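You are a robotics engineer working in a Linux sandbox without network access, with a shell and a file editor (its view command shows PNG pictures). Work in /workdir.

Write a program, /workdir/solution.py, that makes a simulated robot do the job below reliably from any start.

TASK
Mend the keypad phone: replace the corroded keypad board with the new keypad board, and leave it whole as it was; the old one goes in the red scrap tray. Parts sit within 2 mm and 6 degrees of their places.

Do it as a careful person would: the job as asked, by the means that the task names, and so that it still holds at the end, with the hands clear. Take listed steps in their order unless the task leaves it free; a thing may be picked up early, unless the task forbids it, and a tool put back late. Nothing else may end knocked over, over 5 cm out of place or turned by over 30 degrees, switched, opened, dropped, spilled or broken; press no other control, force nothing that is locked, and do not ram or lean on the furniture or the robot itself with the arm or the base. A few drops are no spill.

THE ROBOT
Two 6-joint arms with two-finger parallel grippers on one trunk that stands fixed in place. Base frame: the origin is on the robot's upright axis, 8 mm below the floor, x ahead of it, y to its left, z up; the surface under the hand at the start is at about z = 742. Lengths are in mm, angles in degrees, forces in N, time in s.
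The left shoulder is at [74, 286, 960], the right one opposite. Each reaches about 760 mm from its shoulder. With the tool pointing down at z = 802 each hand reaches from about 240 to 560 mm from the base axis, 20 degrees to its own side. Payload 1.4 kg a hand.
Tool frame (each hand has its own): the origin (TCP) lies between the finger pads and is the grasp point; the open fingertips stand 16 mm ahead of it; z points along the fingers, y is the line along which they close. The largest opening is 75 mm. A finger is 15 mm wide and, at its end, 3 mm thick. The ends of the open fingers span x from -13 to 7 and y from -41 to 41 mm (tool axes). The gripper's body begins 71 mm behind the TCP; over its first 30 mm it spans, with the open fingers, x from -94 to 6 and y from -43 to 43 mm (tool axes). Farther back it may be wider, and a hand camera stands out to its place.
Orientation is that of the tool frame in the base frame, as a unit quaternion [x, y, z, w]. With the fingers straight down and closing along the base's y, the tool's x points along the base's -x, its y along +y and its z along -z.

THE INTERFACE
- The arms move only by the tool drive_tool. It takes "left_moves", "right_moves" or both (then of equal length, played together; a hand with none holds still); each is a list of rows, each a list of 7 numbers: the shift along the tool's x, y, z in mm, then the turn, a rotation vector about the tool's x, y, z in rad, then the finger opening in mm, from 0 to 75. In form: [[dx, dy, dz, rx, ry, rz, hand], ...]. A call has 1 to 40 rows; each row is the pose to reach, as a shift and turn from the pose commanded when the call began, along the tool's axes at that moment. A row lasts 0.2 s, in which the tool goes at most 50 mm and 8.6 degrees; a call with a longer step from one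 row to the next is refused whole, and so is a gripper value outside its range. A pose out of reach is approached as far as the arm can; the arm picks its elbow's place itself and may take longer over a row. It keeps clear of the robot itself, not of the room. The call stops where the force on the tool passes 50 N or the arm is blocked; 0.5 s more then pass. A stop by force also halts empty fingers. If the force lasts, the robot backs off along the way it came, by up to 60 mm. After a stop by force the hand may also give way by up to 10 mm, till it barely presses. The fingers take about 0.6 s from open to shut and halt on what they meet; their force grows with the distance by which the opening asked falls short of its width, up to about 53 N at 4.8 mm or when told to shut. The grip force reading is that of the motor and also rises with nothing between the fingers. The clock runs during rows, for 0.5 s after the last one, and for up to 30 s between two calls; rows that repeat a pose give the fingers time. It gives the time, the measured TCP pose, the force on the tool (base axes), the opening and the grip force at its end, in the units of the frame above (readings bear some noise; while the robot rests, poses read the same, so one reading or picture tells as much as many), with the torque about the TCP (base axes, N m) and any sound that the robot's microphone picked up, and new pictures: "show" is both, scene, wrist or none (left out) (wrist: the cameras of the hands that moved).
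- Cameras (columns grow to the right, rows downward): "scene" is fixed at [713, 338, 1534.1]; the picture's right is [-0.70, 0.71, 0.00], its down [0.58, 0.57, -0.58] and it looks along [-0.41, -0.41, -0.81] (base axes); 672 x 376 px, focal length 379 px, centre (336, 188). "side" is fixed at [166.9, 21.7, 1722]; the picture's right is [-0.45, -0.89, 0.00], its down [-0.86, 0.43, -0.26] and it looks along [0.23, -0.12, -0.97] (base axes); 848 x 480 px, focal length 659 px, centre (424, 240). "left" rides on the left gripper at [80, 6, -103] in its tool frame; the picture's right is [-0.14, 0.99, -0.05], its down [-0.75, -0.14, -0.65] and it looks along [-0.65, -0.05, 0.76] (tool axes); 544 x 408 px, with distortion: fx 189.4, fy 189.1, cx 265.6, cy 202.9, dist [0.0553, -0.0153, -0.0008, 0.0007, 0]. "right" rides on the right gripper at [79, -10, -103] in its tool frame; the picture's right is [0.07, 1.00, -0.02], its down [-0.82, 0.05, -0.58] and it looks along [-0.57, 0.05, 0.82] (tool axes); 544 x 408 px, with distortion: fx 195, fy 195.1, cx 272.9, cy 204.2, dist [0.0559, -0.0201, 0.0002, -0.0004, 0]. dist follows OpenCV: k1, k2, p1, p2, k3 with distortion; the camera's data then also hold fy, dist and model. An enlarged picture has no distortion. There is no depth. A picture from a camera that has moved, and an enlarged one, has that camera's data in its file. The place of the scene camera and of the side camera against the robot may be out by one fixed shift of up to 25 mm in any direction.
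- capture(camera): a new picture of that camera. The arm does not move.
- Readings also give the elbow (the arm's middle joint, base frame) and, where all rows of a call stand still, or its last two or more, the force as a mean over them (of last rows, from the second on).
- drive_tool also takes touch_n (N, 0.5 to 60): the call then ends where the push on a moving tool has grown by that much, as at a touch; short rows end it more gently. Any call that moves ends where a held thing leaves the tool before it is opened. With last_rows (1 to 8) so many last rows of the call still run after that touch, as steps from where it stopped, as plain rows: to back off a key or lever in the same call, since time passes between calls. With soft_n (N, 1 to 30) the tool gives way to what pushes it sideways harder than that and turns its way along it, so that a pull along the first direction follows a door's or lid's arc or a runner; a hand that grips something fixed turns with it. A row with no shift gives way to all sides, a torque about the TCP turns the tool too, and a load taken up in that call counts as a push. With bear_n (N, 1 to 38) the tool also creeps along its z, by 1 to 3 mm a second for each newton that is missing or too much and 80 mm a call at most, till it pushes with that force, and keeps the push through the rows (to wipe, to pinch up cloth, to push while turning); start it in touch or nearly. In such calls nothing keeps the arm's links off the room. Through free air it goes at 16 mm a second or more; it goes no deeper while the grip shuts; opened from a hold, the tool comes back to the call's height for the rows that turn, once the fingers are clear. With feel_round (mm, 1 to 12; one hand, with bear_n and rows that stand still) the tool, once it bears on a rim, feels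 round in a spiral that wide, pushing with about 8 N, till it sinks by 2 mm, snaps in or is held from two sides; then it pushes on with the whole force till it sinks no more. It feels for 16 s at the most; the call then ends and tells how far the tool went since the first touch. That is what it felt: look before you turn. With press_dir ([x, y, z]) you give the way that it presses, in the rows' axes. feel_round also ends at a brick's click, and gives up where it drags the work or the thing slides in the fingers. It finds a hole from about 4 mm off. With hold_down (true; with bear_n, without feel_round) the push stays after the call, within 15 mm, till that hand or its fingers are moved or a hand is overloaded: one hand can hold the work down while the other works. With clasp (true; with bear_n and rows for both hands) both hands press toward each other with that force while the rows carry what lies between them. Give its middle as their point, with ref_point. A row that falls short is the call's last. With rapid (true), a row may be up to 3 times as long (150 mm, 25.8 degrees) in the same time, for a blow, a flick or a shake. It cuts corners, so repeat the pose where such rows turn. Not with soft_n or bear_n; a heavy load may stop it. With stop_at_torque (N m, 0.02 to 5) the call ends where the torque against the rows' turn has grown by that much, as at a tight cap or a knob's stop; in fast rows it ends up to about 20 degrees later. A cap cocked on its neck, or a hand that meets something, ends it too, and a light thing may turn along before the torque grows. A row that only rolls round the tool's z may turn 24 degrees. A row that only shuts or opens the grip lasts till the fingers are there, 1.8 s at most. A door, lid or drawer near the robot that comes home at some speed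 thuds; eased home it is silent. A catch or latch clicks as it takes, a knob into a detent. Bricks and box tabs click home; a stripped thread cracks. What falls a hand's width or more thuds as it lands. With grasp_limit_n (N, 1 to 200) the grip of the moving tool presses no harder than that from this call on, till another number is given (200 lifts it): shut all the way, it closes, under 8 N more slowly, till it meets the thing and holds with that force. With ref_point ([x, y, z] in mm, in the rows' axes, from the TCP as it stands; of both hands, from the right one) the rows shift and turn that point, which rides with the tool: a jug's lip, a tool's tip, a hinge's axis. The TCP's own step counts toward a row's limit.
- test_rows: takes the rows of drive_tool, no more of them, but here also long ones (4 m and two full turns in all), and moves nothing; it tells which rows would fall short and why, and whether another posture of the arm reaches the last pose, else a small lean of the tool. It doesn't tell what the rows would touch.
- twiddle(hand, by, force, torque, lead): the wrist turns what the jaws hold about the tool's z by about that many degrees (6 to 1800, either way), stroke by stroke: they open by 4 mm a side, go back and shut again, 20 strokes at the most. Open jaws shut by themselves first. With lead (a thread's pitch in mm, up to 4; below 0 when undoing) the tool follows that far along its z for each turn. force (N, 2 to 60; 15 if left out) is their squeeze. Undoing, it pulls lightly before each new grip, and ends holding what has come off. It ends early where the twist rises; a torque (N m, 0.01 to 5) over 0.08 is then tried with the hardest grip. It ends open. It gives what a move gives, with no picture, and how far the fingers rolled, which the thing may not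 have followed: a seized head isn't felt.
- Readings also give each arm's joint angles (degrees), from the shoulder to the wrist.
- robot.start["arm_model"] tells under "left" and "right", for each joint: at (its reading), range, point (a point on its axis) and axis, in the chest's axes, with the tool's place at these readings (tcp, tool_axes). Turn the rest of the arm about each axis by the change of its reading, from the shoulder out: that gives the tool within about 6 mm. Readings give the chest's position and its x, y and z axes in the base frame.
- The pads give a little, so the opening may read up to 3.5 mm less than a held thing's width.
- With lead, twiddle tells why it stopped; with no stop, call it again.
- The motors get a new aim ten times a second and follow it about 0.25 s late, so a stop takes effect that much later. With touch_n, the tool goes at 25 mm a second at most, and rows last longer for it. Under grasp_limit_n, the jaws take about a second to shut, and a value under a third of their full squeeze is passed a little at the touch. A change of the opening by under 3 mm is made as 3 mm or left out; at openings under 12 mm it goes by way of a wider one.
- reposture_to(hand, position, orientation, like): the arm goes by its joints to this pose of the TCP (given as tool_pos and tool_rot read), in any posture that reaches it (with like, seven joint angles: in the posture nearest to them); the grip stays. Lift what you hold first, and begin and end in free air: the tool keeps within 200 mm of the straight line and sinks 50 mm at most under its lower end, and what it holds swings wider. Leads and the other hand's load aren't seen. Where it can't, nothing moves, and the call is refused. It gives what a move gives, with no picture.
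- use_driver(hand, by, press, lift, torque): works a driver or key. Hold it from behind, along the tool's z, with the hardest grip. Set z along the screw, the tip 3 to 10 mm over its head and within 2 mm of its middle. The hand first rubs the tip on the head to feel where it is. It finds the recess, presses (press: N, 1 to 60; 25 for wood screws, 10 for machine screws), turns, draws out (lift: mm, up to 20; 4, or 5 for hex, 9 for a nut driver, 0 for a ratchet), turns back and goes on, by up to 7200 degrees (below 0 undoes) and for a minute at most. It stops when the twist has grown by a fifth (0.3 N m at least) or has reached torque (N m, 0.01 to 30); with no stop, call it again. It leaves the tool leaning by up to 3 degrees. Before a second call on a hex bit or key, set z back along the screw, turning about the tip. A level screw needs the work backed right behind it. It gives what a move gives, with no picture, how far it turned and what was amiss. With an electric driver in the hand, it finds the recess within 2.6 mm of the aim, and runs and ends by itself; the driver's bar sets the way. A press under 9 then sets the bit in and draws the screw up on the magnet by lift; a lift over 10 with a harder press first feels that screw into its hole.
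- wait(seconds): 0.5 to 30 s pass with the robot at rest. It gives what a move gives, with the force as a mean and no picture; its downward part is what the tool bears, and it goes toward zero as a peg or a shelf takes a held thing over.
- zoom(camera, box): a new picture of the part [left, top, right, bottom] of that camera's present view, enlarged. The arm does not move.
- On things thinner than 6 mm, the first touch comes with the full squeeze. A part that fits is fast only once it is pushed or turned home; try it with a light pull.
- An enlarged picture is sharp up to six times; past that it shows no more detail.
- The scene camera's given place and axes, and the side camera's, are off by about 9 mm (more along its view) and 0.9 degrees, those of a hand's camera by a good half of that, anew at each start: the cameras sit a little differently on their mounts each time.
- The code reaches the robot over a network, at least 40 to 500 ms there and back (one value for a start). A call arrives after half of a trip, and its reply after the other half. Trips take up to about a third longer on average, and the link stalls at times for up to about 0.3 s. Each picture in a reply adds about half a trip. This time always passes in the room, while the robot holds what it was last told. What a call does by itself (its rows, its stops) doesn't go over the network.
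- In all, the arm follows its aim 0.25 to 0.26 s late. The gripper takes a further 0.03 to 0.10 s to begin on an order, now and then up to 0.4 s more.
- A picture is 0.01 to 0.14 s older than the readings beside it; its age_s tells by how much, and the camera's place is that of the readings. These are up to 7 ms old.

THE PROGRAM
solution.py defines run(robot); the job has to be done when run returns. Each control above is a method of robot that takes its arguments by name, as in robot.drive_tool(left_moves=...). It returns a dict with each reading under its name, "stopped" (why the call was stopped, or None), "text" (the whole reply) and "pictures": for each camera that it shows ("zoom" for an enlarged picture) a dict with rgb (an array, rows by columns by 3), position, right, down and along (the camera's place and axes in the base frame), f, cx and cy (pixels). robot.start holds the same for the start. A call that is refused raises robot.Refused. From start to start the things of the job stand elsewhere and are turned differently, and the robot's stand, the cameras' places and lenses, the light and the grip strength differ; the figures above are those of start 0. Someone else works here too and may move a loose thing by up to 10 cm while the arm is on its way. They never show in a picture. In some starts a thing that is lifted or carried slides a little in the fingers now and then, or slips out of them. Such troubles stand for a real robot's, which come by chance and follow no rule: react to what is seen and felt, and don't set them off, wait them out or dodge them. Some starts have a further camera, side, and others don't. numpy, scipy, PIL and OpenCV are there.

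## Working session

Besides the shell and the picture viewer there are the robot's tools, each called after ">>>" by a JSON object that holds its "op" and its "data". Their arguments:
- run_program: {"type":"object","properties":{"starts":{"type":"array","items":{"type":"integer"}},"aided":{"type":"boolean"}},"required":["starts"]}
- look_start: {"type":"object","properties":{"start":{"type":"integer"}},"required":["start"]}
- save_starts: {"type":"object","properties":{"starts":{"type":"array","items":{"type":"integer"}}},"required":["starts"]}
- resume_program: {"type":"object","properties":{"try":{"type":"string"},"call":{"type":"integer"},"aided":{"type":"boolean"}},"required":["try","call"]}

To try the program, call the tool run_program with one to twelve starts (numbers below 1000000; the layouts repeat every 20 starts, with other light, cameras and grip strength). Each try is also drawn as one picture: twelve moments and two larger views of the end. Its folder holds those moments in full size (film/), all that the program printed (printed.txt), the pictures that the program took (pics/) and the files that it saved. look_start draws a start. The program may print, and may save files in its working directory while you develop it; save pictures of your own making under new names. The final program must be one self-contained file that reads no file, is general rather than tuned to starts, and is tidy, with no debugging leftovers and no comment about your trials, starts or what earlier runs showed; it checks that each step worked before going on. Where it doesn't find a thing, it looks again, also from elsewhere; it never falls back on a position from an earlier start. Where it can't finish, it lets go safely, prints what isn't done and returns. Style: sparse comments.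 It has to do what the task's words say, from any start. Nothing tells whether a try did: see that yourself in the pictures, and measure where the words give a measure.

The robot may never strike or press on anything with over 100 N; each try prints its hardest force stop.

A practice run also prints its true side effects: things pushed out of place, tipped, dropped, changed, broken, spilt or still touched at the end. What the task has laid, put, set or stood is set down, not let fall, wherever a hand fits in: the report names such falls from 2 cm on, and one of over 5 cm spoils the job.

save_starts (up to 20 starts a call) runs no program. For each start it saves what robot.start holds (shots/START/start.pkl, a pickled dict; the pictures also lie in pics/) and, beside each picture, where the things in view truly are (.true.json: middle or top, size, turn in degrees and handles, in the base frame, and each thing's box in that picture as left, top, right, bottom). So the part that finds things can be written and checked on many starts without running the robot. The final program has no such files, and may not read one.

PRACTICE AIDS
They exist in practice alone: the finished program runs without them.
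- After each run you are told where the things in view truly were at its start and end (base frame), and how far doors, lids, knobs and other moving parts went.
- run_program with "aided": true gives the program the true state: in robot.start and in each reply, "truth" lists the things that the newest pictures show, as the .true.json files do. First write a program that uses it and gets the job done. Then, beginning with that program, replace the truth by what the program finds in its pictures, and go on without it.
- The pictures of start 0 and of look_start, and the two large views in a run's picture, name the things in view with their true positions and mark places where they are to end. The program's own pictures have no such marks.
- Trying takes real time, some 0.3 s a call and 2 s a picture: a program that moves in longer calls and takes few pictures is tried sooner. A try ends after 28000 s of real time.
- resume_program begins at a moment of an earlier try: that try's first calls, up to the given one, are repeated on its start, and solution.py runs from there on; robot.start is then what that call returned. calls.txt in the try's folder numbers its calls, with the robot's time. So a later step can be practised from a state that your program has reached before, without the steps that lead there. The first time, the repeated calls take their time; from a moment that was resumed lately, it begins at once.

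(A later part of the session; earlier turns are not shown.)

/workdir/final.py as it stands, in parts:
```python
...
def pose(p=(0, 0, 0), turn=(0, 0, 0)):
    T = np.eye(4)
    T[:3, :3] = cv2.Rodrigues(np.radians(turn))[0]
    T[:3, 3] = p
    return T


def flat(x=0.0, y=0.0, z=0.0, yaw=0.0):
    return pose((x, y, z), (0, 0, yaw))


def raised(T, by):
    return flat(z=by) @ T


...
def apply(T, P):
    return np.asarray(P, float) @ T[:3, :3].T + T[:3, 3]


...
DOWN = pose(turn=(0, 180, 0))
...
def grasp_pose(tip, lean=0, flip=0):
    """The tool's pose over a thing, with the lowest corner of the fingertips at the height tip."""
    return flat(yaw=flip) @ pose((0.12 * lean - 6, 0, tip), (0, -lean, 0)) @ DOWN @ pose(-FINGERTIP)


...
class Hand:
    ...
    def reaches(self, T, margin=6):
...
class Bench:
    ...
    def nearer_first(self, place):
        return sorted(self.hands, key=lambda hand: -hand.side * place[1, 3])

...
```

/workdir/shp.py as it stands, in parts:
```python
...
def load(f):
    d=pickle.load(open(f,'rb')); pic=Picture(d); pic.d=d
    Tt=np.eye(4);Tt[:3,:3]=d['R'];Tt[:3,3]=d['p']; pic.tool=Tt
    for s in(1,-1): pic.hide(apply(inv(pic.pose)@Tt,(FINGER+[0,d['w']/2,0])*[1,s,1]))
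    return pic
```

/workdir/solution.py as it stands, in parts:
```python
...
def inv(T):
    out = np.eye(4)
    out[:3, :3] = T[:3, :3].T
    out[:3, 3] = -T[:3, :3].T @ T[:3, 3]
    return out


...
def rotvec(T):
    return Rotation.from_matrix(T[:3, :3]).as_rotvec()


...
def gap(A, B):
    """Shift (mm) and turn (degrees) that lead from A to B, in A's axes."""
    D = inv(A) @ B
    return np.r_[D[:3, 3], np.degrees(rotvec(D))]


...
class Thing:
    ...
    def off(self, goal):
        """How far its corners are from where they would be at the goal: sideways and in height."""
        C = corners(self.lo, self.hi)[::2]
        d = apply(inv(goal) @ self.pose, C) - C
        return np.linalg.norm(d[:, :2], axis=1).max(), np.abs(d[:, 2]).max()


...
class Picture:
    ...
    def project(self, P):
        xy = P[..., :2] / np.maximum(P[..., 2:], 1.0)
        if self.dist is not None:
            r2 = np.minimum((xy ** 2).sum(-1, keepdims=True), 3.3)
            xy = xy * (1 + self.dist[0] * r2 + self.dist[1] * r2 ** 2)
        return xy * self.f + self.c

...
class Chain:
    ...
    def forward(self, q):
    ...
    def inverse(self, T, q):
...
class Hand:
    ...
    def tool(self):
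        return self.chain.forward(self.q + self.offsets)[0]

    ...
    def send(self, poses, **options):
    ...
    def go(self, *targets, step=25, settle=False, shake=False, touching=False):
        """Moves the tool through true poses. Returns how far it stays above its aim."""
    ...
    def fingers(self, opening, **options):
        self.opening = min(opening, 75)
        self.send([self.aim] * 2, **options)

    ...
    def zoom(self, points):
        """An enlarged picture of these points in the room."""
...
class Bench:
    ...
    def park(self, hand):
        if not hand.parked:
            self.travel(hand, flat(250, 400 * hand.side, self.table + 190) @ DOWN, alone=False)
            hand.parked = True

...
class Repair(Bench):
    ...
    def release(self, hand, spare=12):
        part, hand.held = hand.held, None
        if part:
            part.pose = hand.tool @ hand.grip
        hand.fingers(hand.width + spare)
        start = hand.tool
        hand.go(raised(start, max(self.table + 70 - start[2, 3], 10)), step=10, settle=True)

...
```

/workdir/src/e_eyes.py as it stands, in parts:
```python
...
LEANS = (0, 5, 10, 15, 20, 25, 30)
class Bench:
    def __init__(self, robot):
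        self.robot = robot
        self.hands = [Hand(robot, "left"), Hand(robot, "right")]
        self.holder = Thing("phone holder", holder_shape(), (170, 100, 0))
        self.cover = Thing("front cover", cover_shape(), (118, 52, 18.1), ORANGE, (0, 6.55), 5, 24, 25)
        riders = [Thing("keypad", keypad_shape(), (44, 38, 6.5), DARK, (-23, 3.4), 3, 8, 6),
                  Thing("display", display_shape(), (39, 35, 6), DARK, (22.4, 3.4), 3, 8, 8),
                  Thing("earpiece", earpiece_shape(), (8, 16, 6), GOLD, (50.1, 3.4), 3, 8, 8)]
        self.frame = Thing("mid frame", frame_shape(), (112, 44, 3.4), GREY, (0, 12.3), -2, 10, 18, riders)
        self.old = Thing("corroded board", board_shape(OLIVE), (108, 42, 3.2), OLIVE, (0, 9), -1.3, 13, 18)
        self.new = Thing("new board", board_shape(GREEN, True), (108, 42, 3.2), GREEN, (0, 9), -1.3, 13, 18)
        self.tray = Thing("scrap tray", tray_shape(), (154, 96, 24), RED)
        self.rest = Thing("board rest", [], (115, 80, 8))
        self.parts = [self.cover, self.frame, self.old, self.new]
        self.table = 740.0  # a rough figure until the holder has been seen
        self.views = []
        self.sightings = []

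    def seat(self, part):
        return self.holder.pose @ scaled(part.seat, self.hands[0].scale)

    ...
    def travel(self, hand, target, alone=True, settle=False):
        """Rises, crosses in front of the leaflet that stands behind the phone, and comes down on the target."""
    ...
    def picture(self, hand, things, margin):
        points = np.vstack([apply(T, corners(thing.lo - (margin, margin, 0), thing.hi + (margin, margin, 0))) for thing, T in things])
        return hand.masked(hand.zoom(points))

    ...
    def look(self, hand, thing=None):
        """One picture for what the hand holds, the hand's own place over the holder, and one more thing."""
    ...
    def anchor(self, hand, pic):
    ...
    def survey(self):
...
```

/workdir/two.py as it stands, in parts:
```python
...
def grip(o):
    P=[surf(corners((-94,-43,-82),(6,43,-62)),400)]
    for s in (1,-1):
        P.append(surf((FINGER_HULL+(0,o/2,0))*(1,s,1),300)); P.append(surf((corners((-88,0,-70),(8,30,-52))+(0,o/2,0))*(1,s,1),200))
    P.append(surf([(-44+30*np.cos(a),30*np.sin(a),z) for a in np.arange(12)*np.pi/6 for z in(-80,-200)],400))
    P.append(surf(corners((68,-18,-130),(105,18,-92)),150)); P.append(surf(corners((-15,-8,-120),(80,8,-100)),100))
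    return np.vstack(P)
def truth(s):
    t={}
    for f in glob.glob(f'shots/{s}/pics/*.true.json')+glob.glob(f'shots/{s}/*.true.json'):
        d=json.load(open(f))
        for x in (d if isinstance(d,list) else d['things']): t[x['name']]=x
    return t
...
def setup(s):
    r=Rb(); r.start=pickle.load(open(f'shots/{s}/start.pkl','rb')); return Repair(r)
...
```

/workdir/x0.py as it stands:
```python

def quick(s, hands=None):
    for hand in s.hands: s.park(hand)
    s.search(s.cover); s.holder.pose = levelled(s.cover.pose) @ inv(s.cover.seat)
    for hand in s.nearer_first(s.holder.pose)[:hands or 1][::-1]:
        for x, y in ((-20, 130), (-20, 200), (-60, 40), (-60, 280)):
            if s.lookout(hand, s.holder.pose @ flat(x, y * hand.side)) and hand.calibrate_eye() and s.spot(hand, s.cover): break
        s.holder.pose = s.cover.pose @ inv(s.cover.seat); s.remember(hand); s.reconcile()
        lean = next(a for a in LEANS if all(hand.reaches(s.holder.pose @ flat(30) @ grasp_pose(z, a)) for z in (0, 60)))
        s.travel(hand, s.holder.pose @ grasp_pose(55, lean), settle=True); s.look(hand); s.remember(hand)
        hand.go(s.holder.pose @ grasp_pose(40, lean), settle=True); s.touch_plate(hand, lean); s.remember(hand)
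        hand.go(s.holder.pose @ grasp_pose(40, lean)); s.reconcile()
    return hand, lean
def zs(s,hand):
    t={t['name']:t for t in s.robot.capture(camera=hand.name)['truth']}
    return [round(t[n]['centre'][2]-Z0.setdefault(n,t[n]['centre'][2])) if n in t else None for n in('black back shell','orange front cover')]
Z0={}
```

```bash
cd /workdir && grep "RES\|!!\|CRASH\|Trouble" runs/019_start12/printed.txt | cut -c1-170; python3 -c "
import numpy as np;L=np.load('runs/019_start12/K.npy')
for j in range(6): print(np.polyfit(L[:,0,j],L[:,1,j],1),np.corrcoef(L[:,0,j],L[:,1,j])[0,1])"
```

```text
RES twist
RES     [ 0.  0. -2.  0.  0.  3.] moved [-0.4  0.1  0.1 -0.   0.   0.5] F [ 0.  -0.3  0. ] M*10 [ 1.4  0.2 -3.3]
RES     [ 0.  0. -2.  0.  0.  6.] moved [-0.9  0.2  0.1 -0.   0.1  0.7] F [-1.5 -1.3  0.5] M*10 [ 2.   0.4 -7.9]
RES     [ 0.  0. -2.  0.  0.  9.] moved [-1.   0.2  0.1 -0.1  0.2  0.7] F [-3.8 -3.7  0.1] M*10 [  5.5  -3.  -12.6]
RES     [ 0.  0. -2.  0.  0. 12.] moved [-0.9  0.3  0.1 -0.1  0.3  1. ] F [-3.  -3.5  0.6] M*10 [  3.7  -3.2 -17.6]
RES     [ 0.  0. -2.  0.  0. 15.] moved [-1.   0.1  0.2 -0.3  0.5  1.4] F [-4.8 -2.3  0.3] M*10 [  1.9  -2.9 -21. ]
RES     [ 0.  0. -2.  0.  0. 18.] moved [-1.1  0.3  0.1 -0.4  0.9  2. ] F [-3.8 -3.5  1. ] M*10 [  4.1  -3.1 -24.3]
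RES     [ 0.  0. -2.  0.  0.  6.] moved [-0.5  0.3  0.4 -0.2  0.7  1.3] F [ 2.8  3.5 -0.9] M*10 [-2.4  1.1 -6. ]
RES     [ 0.  0. -2.  0.  0. -6.] moved [ 0.8 -0.8  0.3  0.4 -0.6 -0.1] F [3.4 2.3 0.2] M*10 [-1.6  1.9  8.6]
RES     [ 0.  0. -2.  0.  0. -9.] moved [ 0.8 -0.8  0.2  0.6 -0.9 -0.5] F [ 4.1  3.  -0.1] M*10 [-2.9  0.5 13.3]
RES     [  0.   0.  -2.   0.   0. -12.] moved [ 0.7 -0.9  0.2  0.6 -1.2 -0.9] F [ 4.5  4.1 -0.1] M*10 [-3.9  0.2 17.2]
RES     [  0.   0.  -2.   0.   0. -15.] moved [ 0.7 -1.2  0.1  0.5 -1.2 -1. ] F [3.1 1.7 1.7] M*10 [-2.2 -0.7 21.8]
RES     [  0.   0.  -2.   0.   0. -18.] moved [ 0.8 -1.2 -0.   0.6 -1.9 -2.2] F [2.7 2.2 0.8] M*10 [-4.  -0.2 23.9]
RES     [ 0.  0. -2.  0.  0. -6.] moved [ 0.3 -1.3 -0.1  0.3 -1.3 -1.5] F [-2.6 -4.8  0.8] M*10 [ 7.9 -5.5  5.9]
RES     [ 0.  0. -2.  0.  0.  0.] moved [-0.6 -0.8 -0.   0.3 -0.7 -0.8] F [-3.8 -4.2  0.5] M*10 [ 8.  -3.9 -1.8]
   !! 76 right pop None [-0.4 -0.1 -2.2]
RES twist shell,cover [5, 5]
RES      press [] [ 0.1 -2.3  2.7]
RES twist+roll
RES     [ 0.  0. -6.  0.  0.  4.] moved [ 0.7 -3.3  2.5 -4.2  0.1  3. ] F [-2.6 -1.7 -0.5] M*10 [-0.3 -0.3 -0.5]
RES     [ 0.  0. -6.  0.  0.  8.] moved [ 1.7 -4.7  2.4 -4.1 -0.1  6.6] F [-1.3 -2.1 -0.2] M*10 [ 0.  -0.1 -0.7]
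RES     [ 0.  0. -6.  0.  0. 12.] moved [ 2.5 -7.5  2.6 -4.4 -0.3 10.2] F [-1.  -2.8 -0.7] M*10 [-0.1  0.7 -1.2]
RES     [ 0.  0. -3.  2.  0. 12.] moved [ 2.9 -7.7  2.9 -3.6 -0.3 10.7] F [2.6 1.4 0.5] M*10 [-1.   0.9 -1.5]
RES     [ 0.  0. -3.  4.  0. 12.] moved [ 2.6 -7.8  3.3 -1.6 -0.2 10.6] F [ 2.5 -0.2  2.3] M*10 [-1.2  0.5 -1.5]
RES     [ 0.  0. -3.  6.  0. 12.] moved [ 2.5 -7.4  3.6 -0.1 -0.1 11. ] F [1.2 1.2 1.9] M*10 [-1.1 -1.6 -0.8]
RES     [ 0.  0. -3.  8.  0. 12.] moved [ 2.3 -6.3  4.3  2.4 -0.2 11.5] F [1.7 1.3 1.4] M*10 [-1.3  0.1 -0.1]
RES     [ 0.  0. -3.  4.  0. 12.] moved [ 2.5 -2.8  4.3  0.8 -0.8 11.6] F [-1.3 -1.6 -0.6] M*10 [0.2 0.4 0.5]
RES     [ 0.  0. -3.  0.  0. 12.] moved [ 3.9 -0.6  4.5 -3.1 -1.1 11.9] F [-1.9 -2.4 -1.1] M*10 [0.6 0.2 0.2]
RES     [ 0.  0. -3. -2.  0. 12.] moved [ 4.1  1.2  4.9 -4.9 -1.1 11.7] F [-1.5 -1.7 -1.5] M*10 [0.4 0.1 0.3]
RES     [ 0.  0. -3. -4.  0. 12.] moved [ 4.1  1.1  5.7 -6.5 -0.9 11.8] F [-1.8 -1.9  0. ] M*10 [0.4 0.1 0. ]
RES twist+roll shell,cover [9, 10]
   !! 146 right snap, pop None [-0.1  0.  -3.7]
   !! 164 right snap None [-4.4 -4.9 22.9]
RES      press [(56, 'snap')] [-0.1 -0.1  0. ]
RES twist+pull
RES     [ 0.  0. -6.  0.  0.  4.] moved [-0.4  0.2 -0.3 -0.   0.   0.5] F [-1.  -1.3  3.3] M*10 [-0.4 -0.7 -5.5]
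RES     [ 0.  0. -6.  0.  0.  8.] moved [-0.7  0.3 -0.3 -0.   0.1  0.8] F [-5.  -3.7 -0.3] M*10 [  5.8  -4.  -12.2]
RES     [ 0.  0. -6.  0.  0. 12.] moved [-0.8  0.3 -0.3  0.   0.6  1.3] F [-3.9 -4.4 -0.4] M*10 [  4.4  -2.3 -17.6]
RES     [ 0.  0.  0.  0.  0. 12.] moved [-0.8  0.3  0.   0.   0.7  1.3] F [-3.7 -2.8  0. ] M*10 [  4.1  -1.5 -17. ]
RES     [ 0.  0.  4.  0.  0. 12.] moved [-1.1  0.1  0.2 -0.1  0.8  1.5] F [-3.2 -2.5 -1.6] M*10 [  3.4  -1.  -16.4]
RES     [ 0.  0.  8.  0.  0. 12.] moved [-1.3 -0.2  0.5 -0.1  0.8  1.5] F [-2.5 -1.6 -1.2] M*10 [  2.5  -0.2 -16.2]
   !! 194 right pop None [-3.2 -2.5 -1.7]
RES     [ 0.  0. 12.  0.  0. 12.] moved [-1.7 -0.5  0.9 -0.1  0.8  1.6] F [-3.  -2.8 -1.7] M*10 [  0.5   0.  -16.1]
RES     [ 0.  0. 16.  0.  0. 12.] moved [-1.8 -0.7  1.2 -0.2  0.9  1.6] F [-2.1 -1.8 -3.2] M*10 [  0.1  -0.3 -15.5]
RES     [ 0.  0. 20.  0.  0. 12.] moved [-1.9 -0.9  1.2 -0.2  0.9  1.6] F [-3.3 -1.7 -5.1] M*10 [  0.3  -0.4 -15.5]
RES     [ 0.  0. 24.  0.  0. 12.] moved [-1.9 -0.9  1.6 -0.2  0.9  1.6] F [-4.4 -1.5 -6.5] M*10 [  1.   -0.1 -15.2]
RES     [ 0.  0. 28.  0.  0. 12.] moved [-1.4 -0.8  3.  -0.3  1.1  1.6] F [-2.7 -1.5 -6. ] M*10 [  0.8  -0.1 -15.7]
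RES     [ 0.  0. 32.  0.  0. 12.] moved [-1.5 -0.8  4.2 -0.3  1.1  1.6] F [-2.6 -1.  -9.1] M*10 [  0.6  -0.3 -14.9]
RES     [ 0.  0. 36.  0.  0. 12.] moved [-2.8 -2.4 23.4 -0.2  1.1 11.4] F [ 0.9 -0.1 -2. ] M*10 [ 0.1 -0.3 -0.5]
RES twist+pull shell,cover [6, 6]
   !! 230 right snap None [-1.6  1.   7.4]
RES      press [(24, 'snap')] [-0.1 -0.   0.2]
RES x
RES     [ 10.   0. -10.   0.   0.   0.] moved [ 1.3 -0.5 -0.5 -0.4  1.1  0.1] F [-6.2 -5.7  3. ] M*10 [ 7.2 -5.1 -2.3]
RES     [ 20.   0. -10.   0.   0.   0.] moved [ 1.7 -1.1 -0.4 -0.6  3.1  0.2] F [-7.5 -5.1  2.4] M*10 [ 7.2 -4.5 -2.3]
RES     [ 30.   0. -10.   0.   0.   0.] moved [ 1.5 -1.1 -0.3 -0.7  5.   0.3] F [-9.  -3.8  2.6] M*10 [ 7.8 -4.3 -3.1]
RES     [ 40.   0. -10.   0.   0.   0.] moved [ 1.8 -1.3 -0.2 -0.8  7.1  0.2] F [-10.8  -4.8   2.6] M*10 [ 8.  -4.7 -3.6]
RES     [ 50.   0. -10.   0.   0.   0.] moved [ 1.6 -1.7  0.2 -1.2  9.5  0.2] F [-12.1  -5.9   0.5] M*10 [10.  -3.7 -5.2]
RES     [ 20.   0. -10.   0.   0.   0.] moved [ 1.1 -1.1  0.1 -0.1  4.7  0.4] F [1.8 2.7 5.9] M*10 [-5.9  4.3  1.2]
RES     [-20.   0. -10.   0.   0.   0.] moved [-0.9  1.7 -0.6  0.8 -2.9  0.4] F [5.5 1.2 4.9] M*10 [-5.8  3.1  2. ]
RES     [-30.   0. -10.   0.   0.   0.] moved [-1.3  1.9 -0.4  0.7 -4.6  0.2] F [7.4 1.5 4.4] M*10 [-5.8  4.2  1.8]
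RES     [-40.   0. -10.   0.   0.   0.] moved [-2.   1.6 -0.7  0.8 -6.4  0.1] F [8.4 1.8 6.1] M*10 [-10.1   4.8   2.2]
RES     [-50.   0. -10.   0.   0.   0.] moved [-2.3  1.4 -0.8  0.7 -8.5 -0.1] F [9.4 2.3 5. ] M*10 [-11.1   5.5   1.6]
RES     [  0.   0. -10.   0.   0.   0.] moved [ 0.9 -0.2 -0.9 -0.1 -1.1  0.4] F [-2.9 -4.   3.6] M*10 [ 5.3 -4.1 -0.5]
   !! 286 right pop None [ 0.1 -0.1 -2. ]
RES x shell,cover [3, 3]
   !! 303 right snap None [-0.9 -0.1  6.8]
RES      press [(24, 'snap')] [-0.1  0.   0.1]
RES y
RES     [  0.  10. -10.   0.   0.   0.] moved [-1.2  2.1 -0.2 -0.6  0.7  0.1] F [-3.1 -8.8  2.2] M*10 [13.7 -3.4 -1.2]
RES     [  0.  20. -10.   0.   0.   0.] moved [-1.5  2.2 -0.4 -1.3  1.6  0.1] F [ -3.6 -10.5   3.5] M*10 [12.8 -1.4 -0.9]
RES     [  0.  30. -10.   0.   0.   0.] moved [-2.   3.  -0.6 -2.4  3.1  0. ] F [ -2.5 -13.5   4.2] M*10 [17.8 -1.8 -3. ]
RES     [  0.  40. -10.   0.   0.   0.] moved [-2.6  3.3 -0.5 -3.5  4.1  0.1] F [ -2.9 -16.5   2.2] M*10 [21.3 -1.9 -3.6]
RES     [  0.  20. -10.   0.   0.   0.] moved [-1.9  2.1 -0.7 -2.7  2.2  0.3] F [ 4.4 -1.   6.6] M*10 [-1.6  2.4  1. ]
RES     [  0.   0. -10.   0.   0.   0.] moved [ 0.5  0.  -1.  -1.1 -0.1  0.2] F [2.7 3.9 4.7] M*10 [-5.8 -0.1  1.1]
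RES     [  0. -10. -10.   0.   0.   0.] moved [ 0.9 -0.7 -1.2 -0.4 -1.   0.2] F [1.9 6.  5.4] M*10 [-7.1  0.1  0. ]
RES     [  0. -20. -10.   0.   0.   0.] moved [ 1.5 -1.5 -1.4  0.6 -2.   0.1] F [ 3.5 12.   2.3] M*10 [-18.1   1.1   0.2]
RES     [  0. -30. -10.   0.   0.   0.] moved [ 1.8 -1.8 -1.8  1.6 -2.6  0.1] F [ 1.9 12.7  2.1] M*10 [-19.6  -0.   -0.7]
RES     [  0. -40. -10.   0.   0.   0.] moved [ 1.9 -2.8 -2.3  2.7 -2.9 -0.1] F [ 0.4 15.4  3.6] M*10 [-23.5   0.8  -0.8]
RES     [  0.   0. -10.   0.   0.   0.] moved [-1.   1.  -2.2  1.3  0.5  0.9] F [-2.2 -5.3  0.7] M*10 [ 4.9 -0.2  0.6]
   !! 352 right pop None [-1.  -1.3 -0.3]
RES y shell,cover [6, 7]
   !! 374 right snap None [-2.5 -3.1  8.3]
RES      press [(24, 'snap')] [-0.1 -0.   0.1]
[-71.81984183  -0.08364952] -0.9673132762998586
[-38.52574367   0.12381894] -0.42107788959397996
[-7.13959322e+01 -1.04949945e-02] -0.9458353644754972
[-8.56799104  0.21060564] -0.43043586805646383
[-11.83217511  -0.01196388] -0.8669736802933579
[-8.93626301 -0.01450836] -0.9949714669310763
```

```bash
cd /workdir
cat > two3.py <<'EOF'
from two import *
from multiprocessing import Pool
GA=grip(52); GB=grip(0)[::2]
def thumb(az,lean,roll,side,x=-34,y=0):
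    return flat(x,y*side,25.4,-az*side)@pose(turn=(0,-lean,0))@flat(yaw=roll*side)@DOWN@pose((0,0,-16))
from functools import lru_cache
@lru_cache(None)
def table(dx,la,x):
    A=flat(dx,0,6.55)@grasp_pose(5,la); tr=cKDTree(np.vstack([apply(raised(A,z),GA) for z in (0,8)])); out=[]
    for az,lean,roll in product(range(-20,111,10),range(30,76,5),(-120,-105,-90,-75,-60,60,75,90,105,120)):
        B=thumb(az,lean,roll,1,x); P=apply(B,GB); far=P[GB[:,2]<-50]
        floor=np.where((np.abs(far[:,0])<62)&(np.abs(far[:,1])<30),25,-8)
        out.append((min(tr.query(P,distance_upper_bound=60)[0].min(),(far[:,2]-floor).min()),az,lean,roll))
    return sorted(out,reverse=True)
def job(a): return table(*a)
if __name__=='__main__':
    keys=[(dx,la,x) for dx,x in ((30,-34),(0,-34),(-30,28)) for la in (-15,0,10,20,30,40)]
    with Pool(8) as p: TB=dict(zip(keys,p.map(job,keys)))
    pickle.dump(TB,open('TB.pkl','wb'))
    for k in keys: print(k,[tuple(int(v) for v in r) for r in TB[k][:3]],[tuple(int(v) for v in r) for r in TB[k] if r[3]*TB[k][0][3]<0][:2])
    for s in range(20):
        R=setup(s); t=truth(s); t={**truth(s+20),**t}['orange front cover']; H=flat(*t['centre'][:2],t['foot_top_z'][0]-6.5,t['yaw']+90)
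        line=f'{s:2d} {t["centre"][:2]} {t["yaw"]+90:4.0f}'
        A,B=R.nearer_first(H)
        for dx,x in ((30,-34),(0,-34),(-30,28)):
            best=[]
            for la in (-15,0,10,20,30,40):
                if all(A.reaches(H@flat(dx,0,6.5)@grasp_pose(z,la)) for z in (5,45)):
                    for c,az,lean,roll in TB[dx,la,x][:200]:
                        if B.reaches(H@thumb(az,lean,roll,B.side,x),10): best.append((int(c),la,az,lean,roll)); break
            line+=f' | {max(best) if best else None}'
        print(line)
EOF
time OMP_NUM_THREADS=1 python3 two3.py; nproc
```

```text
(30, -15, -34) [(42, 20, 55, -90), (42, 10, 55, -90), (42, 0, 55, -90)] [(42, 20, 55, 90), (42, 10, 55, 90)]
(30, 0, -34) [(28, 90, 60, -90), (28, 80, 60, -90), (27, 50, 65, 75)] [(27, 50, 65, 75), (27, 60, 65, 90)]
(30, 10, -34) [(28, 90, 60, -90), (27, 90, 65, -90), (26, 80, 65, -90)] [(21, 60, 65, 90), (21, 50, 65, 90)]
(30, 20, -34) [(24, 90, 65, -90), (22, 90, 60, -90), (19, 50, 70, 90)] [(19, 50, 70, 90), (19, 60, 70, 90)]
(30, 30, -34) [(19, 50, 70, 90), (16, 80, 70, -90), (16, 50, 65, 90)] [(16, 80, 70, -90), (15, 90, 60, -105)]
(30, 40, -34) [(12, 40, 60, 105), (12, 40, 70, 90), (12, 40, 55, 105)] [(10, 80, 75, -90), (8, 80, 75, -75)]
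(0, -15, -34) [(29, 0, 60, 75), (29, 0, 60, -75), (29, -10, 60, -75)] [(29, 0, 60, -75), (29, -10, 60, -75)]
(0, 0, -34) [(25, 70, 65, -90), (24, 70, 55, -105), (22, 80, 65, -90)] [(20, 40, 65, 75), (20, 40, 65, 90)]
(0, 10, -34) [(17, 80, 55, -105), (17, 40, 70, 90), (16, 70, 70, -90)] [(17, 40, 70, 90), (16, 30, 70, 90)]
(0, 20, -34) [(12, 40, 75, 90), (11, 30, 75, 90), (10, 40, 70, 90)] [(10, 70, 75, -90), (9, 80, 75, -90)]
(0, 30, -34) [(9, 30, 75, 90), (7, 70, 75, -90), (6, 40, 75, 90)] [(7, 70, 75, -90), (6, 70, 55, -120)]
(0, 40, -34) [(3, 20, 55, 120), (2, -20, 65, -105), (2, 30, 60, 105)] [(2, -20, 65, -105), (2, -20, 60, -105)]
(-30, -15, 28) [(1, 110, 75, 90), (1, 110, 65, -90), (1, 80, 65, 90)] [(1, 110, 65, -90), (1, 20, 55, -120)]
(-30, 0, 28) [(5, 100, 75, 90), (3, 90, 75, 90), (3, 110, 75, 90)] [(3, 110, 75, -90), (2, 110, 75, -75)]
(-30, 10, 28) [(10, 90, 75, 90), (10, 100, 75, 90), (10, 110, 75, 75)] [(3, 110, 70, -90), (3, 110, 75, -90)]
(-30, 20, 28) [(18, 110, 70, 90), (17, 110, 70, 75), (16, 110, 60, 105)] [(9, 110, 75, -90), (6, 110, 65, -105)]
(-30, 30, 28) [(27, 110, 60, 90), (27, 110, 65, 90), (27, 110, 65, 75)] [(12, 110, 60, -105), (12, 110, 75, -75)]
(-30, 40, 28) [(42, 110, 55, 90), (36, 110, 50, 90), (35, 110, 60, 75)] [(19, 110, 50, -120), (18, 110, 70, -90)]
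 0 [398.0, -104.0]  -11 | (42, -15, -20, 55, -90) | (29, -15, 0, 60, -75) | (35, 40, 100, 60, 90)
 1 [393.0, 7.0]   -1 | (27, 0, 60, 65, 90) | (21, 0, 70, 60, -90) | (42, 40, 110, 55, 90)
 2 [345.0, -42.0]   -1 | (42, -15, -10, 55, -90) | (29, -15, 0, 60, -75) | (42, 40, 110, 55, 90)
 3 [410.0, 87.0]    5 | (27, 0, 50, 65, 75) | (29, -15, 0, 60, -75) | (35, 40, 100, 60, 90)
 4 [292.0, -72.0]   -5 | (42, -15, -10, 55, -90) | (29, -15, 0, 60, -75) | (42, 40, 110, 55, 90)
 5 [479.0, -67.0]   11 | (21, 10, 60, 65, 90) | (17, 10, 40, 70, 90) | (35, 40, 100, 60, 90)
 6 [321.0, -43.0]   -6 | (42, -15, -10, 55, -90) | (29, -15, 0, 60, -75) | (42, 40, 110, 55, 90)
 7 [349.0, -194.0]  -12 | (41, -15, 30, 55, 90) | (29, -15, -10, 60, -75) | (31, 40, 100, 60, 75)
 8 [376.0, -18.0]   -3 | (27, 0, 60, 65, 90) | (29, -15, 0, 60, -75) | (42, 40, 110, 55, 90)
 9 [343.0, -46.0]  -14 | (42, -15, -20, 55, -90) | (29, -15, -10, 60, -75) | (42, 40, 110, 55, 90)
10 [431.0, 55.0]   -1 | (27, 0, 50, 65, 75) | (25, 0, 70, 65, -90) | (35, 40, 100, 60, 90)
11 [365.0, 149.0]   13 | (42, -15, 20, 55, -90) | (29, -15, 0, 60, -75) | (35, 40, 100, 60, 90)
12 [374.0, -23.0]   -6 | (27, 0, 60, 65, 90) | (29, -15, 0, 60, -75) | (42, 40, 110, 55, 90)
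13 [306.0, 14.0]  -10 | (42, -15, 20, 55, -90) | (29, -15, 0, 60, -75) | (42, 40, 110, 55, 90)
14 [422.0, 102.0]    6 | (27, 0, 50, 65, 75) | (29, -15, 0, 60, -75) | (35, 40, 100, 60, 90)
15 [358.0, -77.0]    9 | (42, -15, 0, 55, -90) | (29, -15, 0, 60, -75) | (42, 40, 110, 55, 90)
16 [310.0, -16.0]    5 | (42, -15, 0, 55, -90) | (29, -15, 0, 60, -75) | (42, 40, 110, 55, 90)
17 [348.0, 61.0]   12 | (42, -15, 20, 55, -90) | (29, -15, 0, 60, -75) | (42, 40, 110, 55, 90)
18 [424.0, -6.0]    2 | (21, 10, 60, 65, 90) | (20, 0, 40, 65, 75) | (42, 40, 110, 55, 90)
19 [407.0, -67.0]   -5 | (27, 0, 50, 65, 75) | (29, -15, 0, 60, -75) | (35, 40, 100, 60, 90)
2
real	0m22.887s
user	0m37.529s
sys	0m0.196s
```

```bash
cd /workdir && cat > x4.py <<'EOF'
STIFF=np.array([80,80,80,10,10,10])*1000.
def thumb(az,lean,side,x=-32,y=3):
    return flat(x,y*side,25.4,-az*side)@pose(turn=(0,-lean,0))@flat(yaw=90*side)@DOWN@pose((0,0,-16))
def loaded(hand,rest,forces):
    q=hand.chain.inverse(rest,hand.q); J=hand.chain.forward(q)[1]
    return [hand.chain.forward(q-f*J[2]/STIFF)[0] for f in forces]
def snap(s,n):
    for cam in ('scene','side'):
        if cam in s.robot.start['pictures']:
            P=Picture(s.robot.start['pictures'][cam]); uv=P.project(apply(inv(P.pose)@s.holder.pose,[(-20,0,60)]))[0]
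            h=np.array([P.w,P.h])*.24
            r=s.robot.zoom(camera=cam,box=[int(v) for v in (*np.maximum(uv-h,0),*np.minimum(uv+h,(P.w,P.h)))]); cv2.imwrite(f'g{n}{cam}.png',r['pictures']['zoom']['rgb'][...,::-1])
def _run(robot):
    s=Repair(robot); s.survey(); A,B=s.nearer_first(s.holder.pose); c=s.cover; seat=s.seat(c); H=s.holder.pose
    lean=next(a for a in LEANS if all(A.reaches(seat@flat(30)@grasp_pose(z,a)) for z in (0,45)))
    G=flat(30)@grasp_pose(4,lean); P=H@thumb(52,62,B.side); print('RES lean',lean,B.reaches(P))
    A.opening=72; s.travel(A,raised(seat@G,35),settle=True); s.look(A,c); zs(s,A)
    for n,force in enumerate((14,14,10,6)):
        A.opening=72; A.go(raised(seat@G,6),step=8,settle=True); s.look(A,c)
        A.go(seat@G,step=8,settle=True); A.fingers(60)
        B.opening=0; back=lambda d,z: raised(H@flat(yaw=-52*B.side)@flat(-d)@flat(yaw=52*B.side)@inv(H)@P,z)
        if n==0: B.go(back(130,90))
        B.go(back(60,25),settle=True)
        s.anchor(B,s.picture(B,[(s.holder,H)],10)); print('RES off',np.degrees(B.offsets),gap(back(60,25),B.tool))
        B.go(back(5,10),settle=True)
        s.anchor(B,s.picture(B,[(s.holder,H)],10)); print('RES off',np.degrees(B.offsets),gap(back(5,10),B.tool))
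        B.go(back(0,-1),settle=True,touching=True); rest=B.aim
        B.send(loaded(B,rest,np.linspace(0,force,10))); B.fingers(0); print('RES pressed',B.F,(B.tool-P)[:3,3],gap(P,B.tool)[3:])
        if n==0: snap(s,0)
        A.fingers(0,grasp_limit_n=40); A.held,A.grip=c,inv(A.tool)@c.pose
        for a in range(1,12):
            if A.heard: break
            A.go(seat@pose((0,0,2+a),(a*B.side,0,0))@G,step=4)
        print('RES pop',A.heard,a,gap(seat,A.tool@A.grip))
        A.go(raised(seat@G,3),step=4)
        B.send(loaded(B,rest,np.linspace(force,0,8))); B.go(back(10,12),back(70,30),settle=True)
        A.go(raised(seat@G,9),step=1.5,shake=True,touching=True); s.look(A)
        print('RES',force,'shell,cover',zs(s,A))
        for i in range(5):
            A.go(raised(seat,7)@inv(A.grip),settle=True,touching=True); s.look(A)
            if c.off(seat)[0]<.8: break
        A.go(raised(seat,0)@inv(A.grip),step=1.2,shake=True,touching=True); s.release(A)
        A.go(seat@grasp_pose(4,lean),step=8,settle=True); A.fingers(0,grasp_limit_n=200); rest=A.aim
        A.send(loaded(A,rest,[*np.linspace(0,30,12),30,30,*np.linspace(30,0,8)])); h=A.heard
        s.release(A); c.pose=seat; s.look(A,c); print('\nRES      press',h,gap(seat,c.pose)[:3])
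EOF
python3 - <<'EOF'
import re
p='src/e_eyes.py'; s=open(p).read()
s=s.replace("        self.views = []\n        for thing, hand in zip((self.tray, self.new), self.hands):","\n    def survey2(self):\n        self.views = []\n        for thing, hand in zip((self.tray, self.new), self.hands):")
open(p,'w').write(s)
EOF
cat src/*.py dev.py x0.py x4.py > solution.py; python3 -c "import solution"
```

```text
(no output)
```

>>> {"op": "run_program", "data": {"starts": [12], "aided": true}}

```text
start 12: the program ran to its end; ended at 117 s after 66 calls; force stops 0; side effects: kp cover is still touched; picture: runs/020_start12/film.png
truly, at the start (base frame, mm): new keypad board middle [484.0, -292.0, 740.0], turned -101.0 degrees; grey rubber keypad middle [352.0, -21.0, 758.0], turned -96.0 degrees; small phone display middle [396.0, -25.0, 757.0], turned -96.0 degrees; black back shell middle [374.0, -23.0, 747.0], turned -96.0 degrees; orange front cover middle [374.0, -23.0, 753.0], turned -96.0 degrees; scrap top [431.0, 319.0, 734.0], turned -113.0 degrees; narrow board rest middle [486.0, -293.0, 734.0], turned -76.0 degrees; leaflet middle [613.0, -21.0, 858.0], turned -100.0 degrees; red scrap tray middle [431.0, 319.0, 742.0], turned -113.0 degrees
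truly, at the end (base frame, mm): new keypad board middle [484.0, -292.0, 740.0], turned -101.0 degrees; white mid frame middle [380.0, -23.0, 763.0], turned -96.0 degrees; grey rubber keypad middle [357.0, -20.0, 768.0], turned -96.0 degrees; small phone display middle [402.0, -25.0, 766.0], turned -96.0 degrees; black back shell middle [379.0, -23.0, 756.0], turned -96.0 degrees; orange front cover middle [380.0, -23.0, 763.0], turned -96.0 degrees; scrap top [431.0, 319.0, 734.0], turned -113.0 degrees; leaflet middle [613.0, -21.0, 858.0], turned -100.0 degrees; narrow board rest middle [486.0, -293.0, 734.0], turned -76.0 degrees; red scrap tray middle [431.0, 319.0, 742.0], turned -113.0 degrees
 shto
   v014 r front cover r 4 q 0.94 [-0.4 -1.   1.3 -7.   1.7 -0.3] (379.8,-22.1,752.3 y-5.6 t7.2)
   v014 r phone holder r 4 q 0.55 [-0.5  0.5  0.2  0.3 -0.1 -0. ] (374.8,-21.4,736.0 y-5.3 t0.3)
   v014 r phone holder r 12 q 0.55 [-0.5  0.5  0.2  0.3 -0.1 -0. ] (374.8,-21.4,736.0 y-5.3 t0.3)
   v014 r phone holder r 25 q 0.55 [-0.5  0.5  0.2  0.3 -0.1 -0. ] (374.8,-21.4,736.0 y-5.3 t0.3)
CRASH Traceback (most recent call last):
  File "solution.py", line 1019, in run
    try: _run(robot)
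         ~~~~^^^^^^^
  File "solution.py", line 1076, in _run
    A.go(raised(seat@G,9),step=1.5,shake=True,touching=True); s.look(A)
                                                              ~~~~~~^^^
  File "solution.py", line 995, in g
    r=f(self,*a,**k)
  File "solution.py", line 650, in look
    self.anchor(hand, pic)
    ~~~~~~~~~~~^^^^^^^^^^^
  File "solution.py", line 662, in anchor
    raise Trouble("the holder isn't seen")
<run_path>.Trouble: the holder isn't seen

END t 117 cpu 3
```

```bash
cd /workdir && sed -n '/RES lean/,$p' runs/020_start12/printed.txt | cut -c1-170 | head -70
```

```text
RES lean 0 True
    go l (250.0,400.0,917.9 y0.0 t0.0) err [-1.8 -2.4 -2.9] [0.  0.6 0.1] short -2.9 F [-0.3  0.  -1.8] 
    go r (406.2,-24.9,797.4 y-5.3 t0.0) err [ 0.1 -0.2 -0. ] [-0.   0.1 -0.2] short -0.0 F [2.2 1.6 0. ] se
   v010 r phone holder r 4 q 0.97 [ 1.  -0.5  0.2  0.4 -0.1 -0. ] (376.2,-22.6,736.0 y-5.3 t0.4)
   v010 r front cover r 4 q 0.95 [-0.   0.1  0.2 -0.1  0.2  0. ] (375.3,-21.9,742.5 y-5.3 t0.2)
     in holder front cover [-0.   0.1  0.2 -0.1  0.2  0. ] [0.1 0.4]
    go r (406.2,-24.9,768.4 y-5.3 t0.0) err [-0.5 -0.6 -0.8] [ 0.2  0.1 -0. ] short -0.7 F [-0.2 -0.1  0.6] se
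   v011 r phone holder r 4 q 0.86 [-0.2  0.2 -0.1 -0.2 -0.  -0. ] (375.2,-21.8,735.7 y-5.3 t0.2)
   v011 r front cover r 4 q 0.93 [ 0.  -0.1 -0.1 -0.1 -0.1 -0. ] (375.3,-22.1,742.5 y-5.3 t0.2)
     in holder front cover [-0.  -0.1  0.1 -0.2  0.1 -0. ] [0.1 0.3]
    go r (406.2,-24.9,762.4 y-5.3 t0.0) err [-1.9 -1.9 -0.5] [0.2 0.4 0.1] short -0.5 F [ 0.7 -0.3  0.4] se
   fingers 60 60.0
    go l (265.9,105.3,858.8 y32.7 t62.0) err [ 2.2 -0.2  1.6] [ 0.4 -0.1  0.5] short 1.6 F [-0.7  2.   2.8] 
    go l (303.7,46.4,793.8 y32.7 t62.0) err [-19.7  30.4  34.2] [0.2 0.  0.2] short 34.0 F [0.1 2.3 2.3] se
   v012 l phone holder r 4 q 0.94 [ 0.2 -0.4  1.7 -0.4  0.4 -0.1] (375.4,-22.4,737.5 y-5.4 t0.6)
RES off [ 0.2  1.2  0.2 -1.3  2.2  1. ] [  1.1 -11.6 -47.5   0.1  -0.3   0.7]
    go l (333.4,0.1,778.8 y32.7 t62.0) err [-50.3  76.5  47.5] [ 0.1 -0.3  0.7] short 46.3 F [-0.8  1.1  1.2] se
   v013 l phone holder r 4 q 0.95 [-0.   0.1 -0.  -0.   0.  -0. ] (375.3,-21.9,735.9 y-5.3 t0.0)
RES off [ 0.3  1.2  0.2 -1.3  2.2  1. ] [   1.1    1.  -103.1    0.2   -0.3    0.7]
    go l (336.1,-4.1,767.8 y32.7 t62.0) err [-53.   80.6  58.5] [ 0.2 -0.3  0.7] short 57.2 F [-0.6  0.8  2. ] seto
   fingers 0 0.0
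RES pressed [-0.5  1.7  2. ] [-53.   80.6  57.5] [ 0.2 -0.3  0.7]
   fingers 0 50.7
    go r (406.1,-25.2,765.4 y-5.3 t1.0) err [-1.4  0.3 -3.2] [0.7 0.3 0.1] short -3.2 F [ 1.9  1.9 -0.3] 
    go r (406.1,-25.6,766.4 y-5.3 t2.0) err [-1.1  0.4 -4.2] [ 1.2 -0.2  0.1] short -4.2 F [4.6 6.6 0.2] 
    go r (406.1,-25.9,767.4 y-5.3 t3.0) err [-1.1  0.7 -5.4] [ 1.8 -0.5  0.1] short -5.5 F [3.7 6.6 0. ] 
    go r (406.0,-26.3,768.3 y-5.3 t4.0) err [-1.1  1.  -6.3] [ 2.4 -1.   0.1] short -6.3 F [ 5.3  6.8 -0.8] 
    go r (406.0,-26.6,769.3 y-5.3 t5.0) err [-0.9  1.2 -7.4] [ 2.9 -1.6  0. ] short -7.5 F [ 4.4  7.2 -0.6] 
    go r (406.0,-26.9,770.3 y-5.3 t6.0) err [-1.   1.  -8.6] [ 3.1 -1.7  0. ] short -8.8 F [ 4.2  6.7 -0.2] 
    go r (405.9,-27.3,771.2 y-5.3 t7.0) err [ -1.    1.1 -10. ] [ 3.1 -1.9  0. ] short -10.1 F [2.7 6.4 0. ] 
    go r (405.9,-27.6,772.2 y-5.3 t8.0) err [ -0.8   1.6 -11.4] [ 3.2 -2.   0. ] short -11.6 F [4.2 8.2 0. ] 
    go r (405.9,-28.0,773.1 y-5.3 t9.0) err [ -0.9   1.8 -12.5] [ 3.6 -2.3  0.1] short -12.7 F [ 3.4  9.  -2.2] 
    go r (405.9,-28.3,774.1 y-5.3 t10.0) err [ -0.9   1.8 -13. ] [ 3.4 -2.1 -0. ] short -13.1 F [ 2.3  6.5 -3. ] 
    go r (405.8,-28.7,775.0 y-5.3 t11.0) err [ -0.8   1.9 -12.9] [ 3.  -1.8 -0.2] short -13.1 F [ 3.1  6.6 -1.3] 
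RES pop  11 [ 1.2  0.8 -0.4  7.8 -2.   0.1]
   !! 109 right pop None [-2.6 -2.5 -0.3]
    go r (406.2,-24.9,765.4 y-5.3 t0.0) err [ 5.  -1.6  3.5] [-0.6 -0.9  0.2] short 3.5 F [-2.6 -2.5 -0.3] 
    go l (298.3,54.8,798.8 y32.7 t62.0) err [-16.1  41.  121. ] [19.2 -0.4  3.3] short 118.9 F [-0.3 -1.7  2.1] se
    go r (406.2,-24.9,771.4 y-5.3 t0.0) err [ 3.2  0.9 -0.6] [-0.2 -0.7 -0. ] short -0.6 F [ 2.9  1.9 -1.5] shto
   v014 r front cover r 4 q 0.94 [-0.4 -1.   1.3 -7.   1.7 -0.3] (379.8,-22.1,752.3 y-5.6 t7.2)
   v014 r phone holder r 4 q 0.55 [-0.5  0.5  0.2  0.3 -0.1 -0. ] (374.8,-21.4,736.0 y-5.3 t0.3)
   v014 r phone holder r 12 q 0.55 [-0.5  0.5  0.2  0.3 -0.1 -0. ] (374.8,-21.4,736.0 y-5.3 t0.3)
   v014 r phone holder r 25 q 0.55 [-0.5  0.5  0.2  0.3 -0.1 -0. ] (374.8,-21.4,736.0 y-5.3 t0.3)
CRASH Traceback (most recent call last):
  File "solution.py", line 1019, in run
    try: _run(robot)
         ~~~~^^^^^^^
  File "solution.py", line 1076, in _run
    A.go(raised(seat@G,9),step=1.5,shake=True,touching=True); s.look(A)
                                                              ~~~~~~^^^
  File "solution.py", line 995, in g
    r=f(self,*a,**k)
  File "solution.py", line 650, in look
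    self.anchor(hand, pic)
    ~~~~~~~~~~~^^^^^^^^^^^
  File "solution.py", line 662, in anchor
    raise Trouble("the holder isn't seen")
<run_path>.Trouble: the holder isn't seen

END t 117 cpu 3
                                                                                                                                                                          
```

```bash
cd /workdir && cat > x5.py <<'EOF'
def _run(robot):
    s=Repair(robot); B,A=s.hands
    H=flat(375,-22,800,-5); seat=raised(H,6.5)
    s.park(B); A.opening=60; A.go(seat@flat(30)@grasp_pose(4,0),settle=True); B.opening=0
    def thumb(az,lean,roll,x=-34):
        return H@flat(x,3,25.4,-az)@pose(turn=(0,-lean,0))@flat(yaw=roll)@DOWN@pose((0,0,-16))
    B.go(thumb(52,62,90)@flat(z=-200),settle=True)
    for az,lean,roll in ((52,62,90),(52,62,-90),(52,62,0),(90,62,-90),(10,62,-90),(10,62,90),(90,62,90),(52,85,90),(52,40,90)):
        P=thumb(az,lean,roll)
        rows=[[float(v) for v in (*D[:3,3],*rotvec(D),0)] for D in (inv(B.aim)@P@flat(z=-d) for d in (200,150,100,50,0))]
        try:
            r=robot.test_rows(left_moves=rows); print('RES',az,lean,roll,[k for k in r] if az==52 and roll==0 else '',r['text'][:900])
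        except robot.Refused as e: print('RES refused',e)
    P=thumb(52,62,90)
    rows=[[float(v) for v in (*D[:3,3],*rotvec(D),0)] for D in (inv(B.aim)@P@flat(z=-d) for d in range(200,-1,-10))]
    r=robot.drive_tool(left_moves=rows); print(r['text'])
EOF
cat src/*.py dev.py x0.py x5.py > solution.py; python3 -c "import solution"
```

```text
(no output)
```

>>> {"op": "run_program", "data": {"starts": [12], "aided": true}}

```text
start 12: the program ran to its end; ended at 23 s after 13 calls; force stops 0; side effects: none; picture: runs/021_start12/film.png
truly, at the start (base frame, mm): new keypad board middle [484.0, -292.0, 740.0], turned -101.0 degrees; grey rubber keypad middle [352.0, -21.0, 758.0], turned -96.0 degrees; small phone display middle [396.0, -25.0, 757.0], turned -96.0 degrees; black back shell middle [374.0, -23.0, 747.0], turned -96.0 degrees; orange front cover middle [374.0, -23.0, 753.0], turned -96.0 degrees; scrap top [431.0, 319.0, 734.0], turned -113.0 degrees; narrow board rest middle [486.0, -293.0, 734.0], turned -76.0 degrees; leaflet middle [613.0, -21.0, 858.0], turned -100.0 degrees; red scrap tray middle [431.0, 319.0, 742.0], turned -113.0 degrees
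truly, at the end (base frame, mm): new keypad board middle [484.0, -292.0, 740.0], turned -101.0 degrees; grey rubber keypad middle [352.0, -21.0, 758.0], turned -96.0 degrees; small phone display middle [396.0, -25.0, 757.0], turned -96.0 degrees; black back shell middle [374.0, -23.0, 747.0], turned -96.0 degrees; orange front cover middle [374.0, -23.0, 753.0], turned -96.0 degrees; scrap top [431.0, 319.0, 734.0], turned -113.0 degrees; leaflet middle [613.0, -21.0, 858.0], turned -100.0 degrees; narrow board rest middle [486.0, -293.0, 734.0], turned -76.0 degrees; red scrap tray middle [431.0, 319.0, 742.0], turned -113.0 degrees
der); short by 70.0 mm and 18.0 degrees; no clear posture reaches the last pose from here; it does with the tool turned by [8.0, 7.0, -11.0] degrees about the base axes)
RES 52 40 90  every row is in reach
clock: 22.9
left_tool_pos: [330.9, -1.5, 832.0]
left_tool_rot: [-0.243, 0.824, -0.491, 0.144]
left_force: [-1.3, 2.3, 2.2]
left_wrist_torque: [0.04, 0.02, 0.02]
left_gripper_width: 0.0
left_gripper_force: 39.7
left_joint angles: [34.1, 28.4, 0.0, 150.0, -57.7, 69.8, 78.6]
left_elbow: [180.1, 218.9, 1191.8]
right_tool_pos: [405.2, -25.6, 824.7]
right_tool_rot: [0.043, 0.999, -0.001, -0.002]
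right_force: [0.1, -0.7, -1.0]
right_wrist_torque: [-0.01, -0.03, -0.01]
right_gripper_width: 60.0
right_gripper_force: 0.0
right_joint angles: [34.8, 52.3, 0.0, 64.4, 63.5, 90.0, 39.7]
right_elbow: [247.8, -168.9, 1120.9]
left joints allow a turn about the tool's z of: [200.0, -30.0]
chest position: [0.1, -0.1, 959.8]
chest axes: [[1.0, 0.0, 0.0], [0.0, 1.0, 0.0], [0.0, 0.0, 1.0]]
END t 16 cpu 0
```

```bash
cd /workdir && cat runs/021_start12/printed.txt | cut -c1-1000 | head -90
```

```text
    go l (250.0,400.0,930.0 y0.0 t0.0) err [-0.9  1.   1.6] [-0.5 -0.  -0.3] short 1.6 F [-0.2 -0.2 -0.7] 
    go r (405.9,-24.7,826.5 y-5.0 t0.0) err [-0.7 -0.9 -1.9] [ 0.1  0.2 -0.1] short -1.9 F [-0.1  0.   0.8] se
    go l (237.5,143.9,926.8 y33.0 t62.0) err [ 0.5  0.2 -0. ] [ 0.1 -0.1  0.1] short -0.0 F [ 0.4  1.3 -0.3] se
RES 52 62 90  every row is in reach
RES 52 62 -90  left hand would fall short: row 1, 2, 3, 4, 5 (row 1: the arm would meet the robot's body; short by 0.0 mm and 7.0 degrees; another posture of the arm reaches the last pose)
RES 52 62 0 ['stopped', 'text', 'every row is in reach', 'truth', 'pictures'] every row is in reach
RES 90 62 -90  left hand would fall short: row 1, 2, 3, 4, 5 (row 1: joint 6 at its end (1 is at the shoulder); short by 48.0 mm and 63.0 degrees; no clear posture reaches the last pose from here; it does with the tool turned by [-11.0, -4.0, 9.0] degrees about the base axes)
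RES 10 62 -90  left hand would fall short: row 1 (row 1: the arm would meet the robot's body; short by 11.0 mm and 13.0 degrees; another posture of the arm reaches the last pose)
RES 10 62 90  left hand would fall short: row 1, 2, 3, 4 (row 1: joint 6 at its end (1 is at the shoulder); short by 51.0 mm and 15.0 degrees; another posture of the arm reaches the last pose)
RES 90 62 90  every row is in reach
RES 52 85 90  left hand would fall short: row 1, 2, 3, 4, 5 (row 1: joint 3 at its end (1 is at the shoulder); short by 70.0 mm and 18.0 degrees; no clear posture reaches the last pose from here; it does with the tool turned by [8.0, 7.0, -11.0] degrees about the base axes)
RES 52 40 90  every row is in reach
clock: 22.9
left_tool_pos: [330.9, -1.5, 832.0]
left_tool_rot: [-0.243, 0.824, -0.491, 0.144]
left_force: [-1.3, 2.3, 2.2]
left_wrist_torque: [0.04, 0.02, 0.02]
left_gripper_width: 0.0
left_gripper_force: 39.7
left_joint angles: [34.1, 28.4, 0.0, 150.0, -57.7, 69.8, 78.6]
left_elbow: [180.1, 218.9, 1191.8]
right_tool_pos: [405.2, -25.6, 824.7]
right_tool_rot: [0.043, 0.999, -0.001, -0.002]
right_force: [0.1, -0.7, -1.0]
right_wrist_torque: [-0.01, -0.03, -0.01]
right_gripper_width: 60.0
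right_gripper_force: 0.0
right_joint angles: [34.8, 52.3, 0.0, 64.4, 63.5, 90.0, 39.7]
right_elbow: [247.8, -168.9, 1120.9]
left joints allow a turn about the tool's z of: [200.0, -30.0]
chest position: [0.1, -0.1, 959.8]
chest axes: [[1.0, 0.0, 0.0], [0.0, 1.0, 0.0], [0.0, 0.0, 1.0]]
END t 16 cpu 0
                                                                                                                                                                                                                                                                                                                                                                                                                                                                                                                                                                                                                                                                                                                                                                                                                                                                                                                                                                                                                                        
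```

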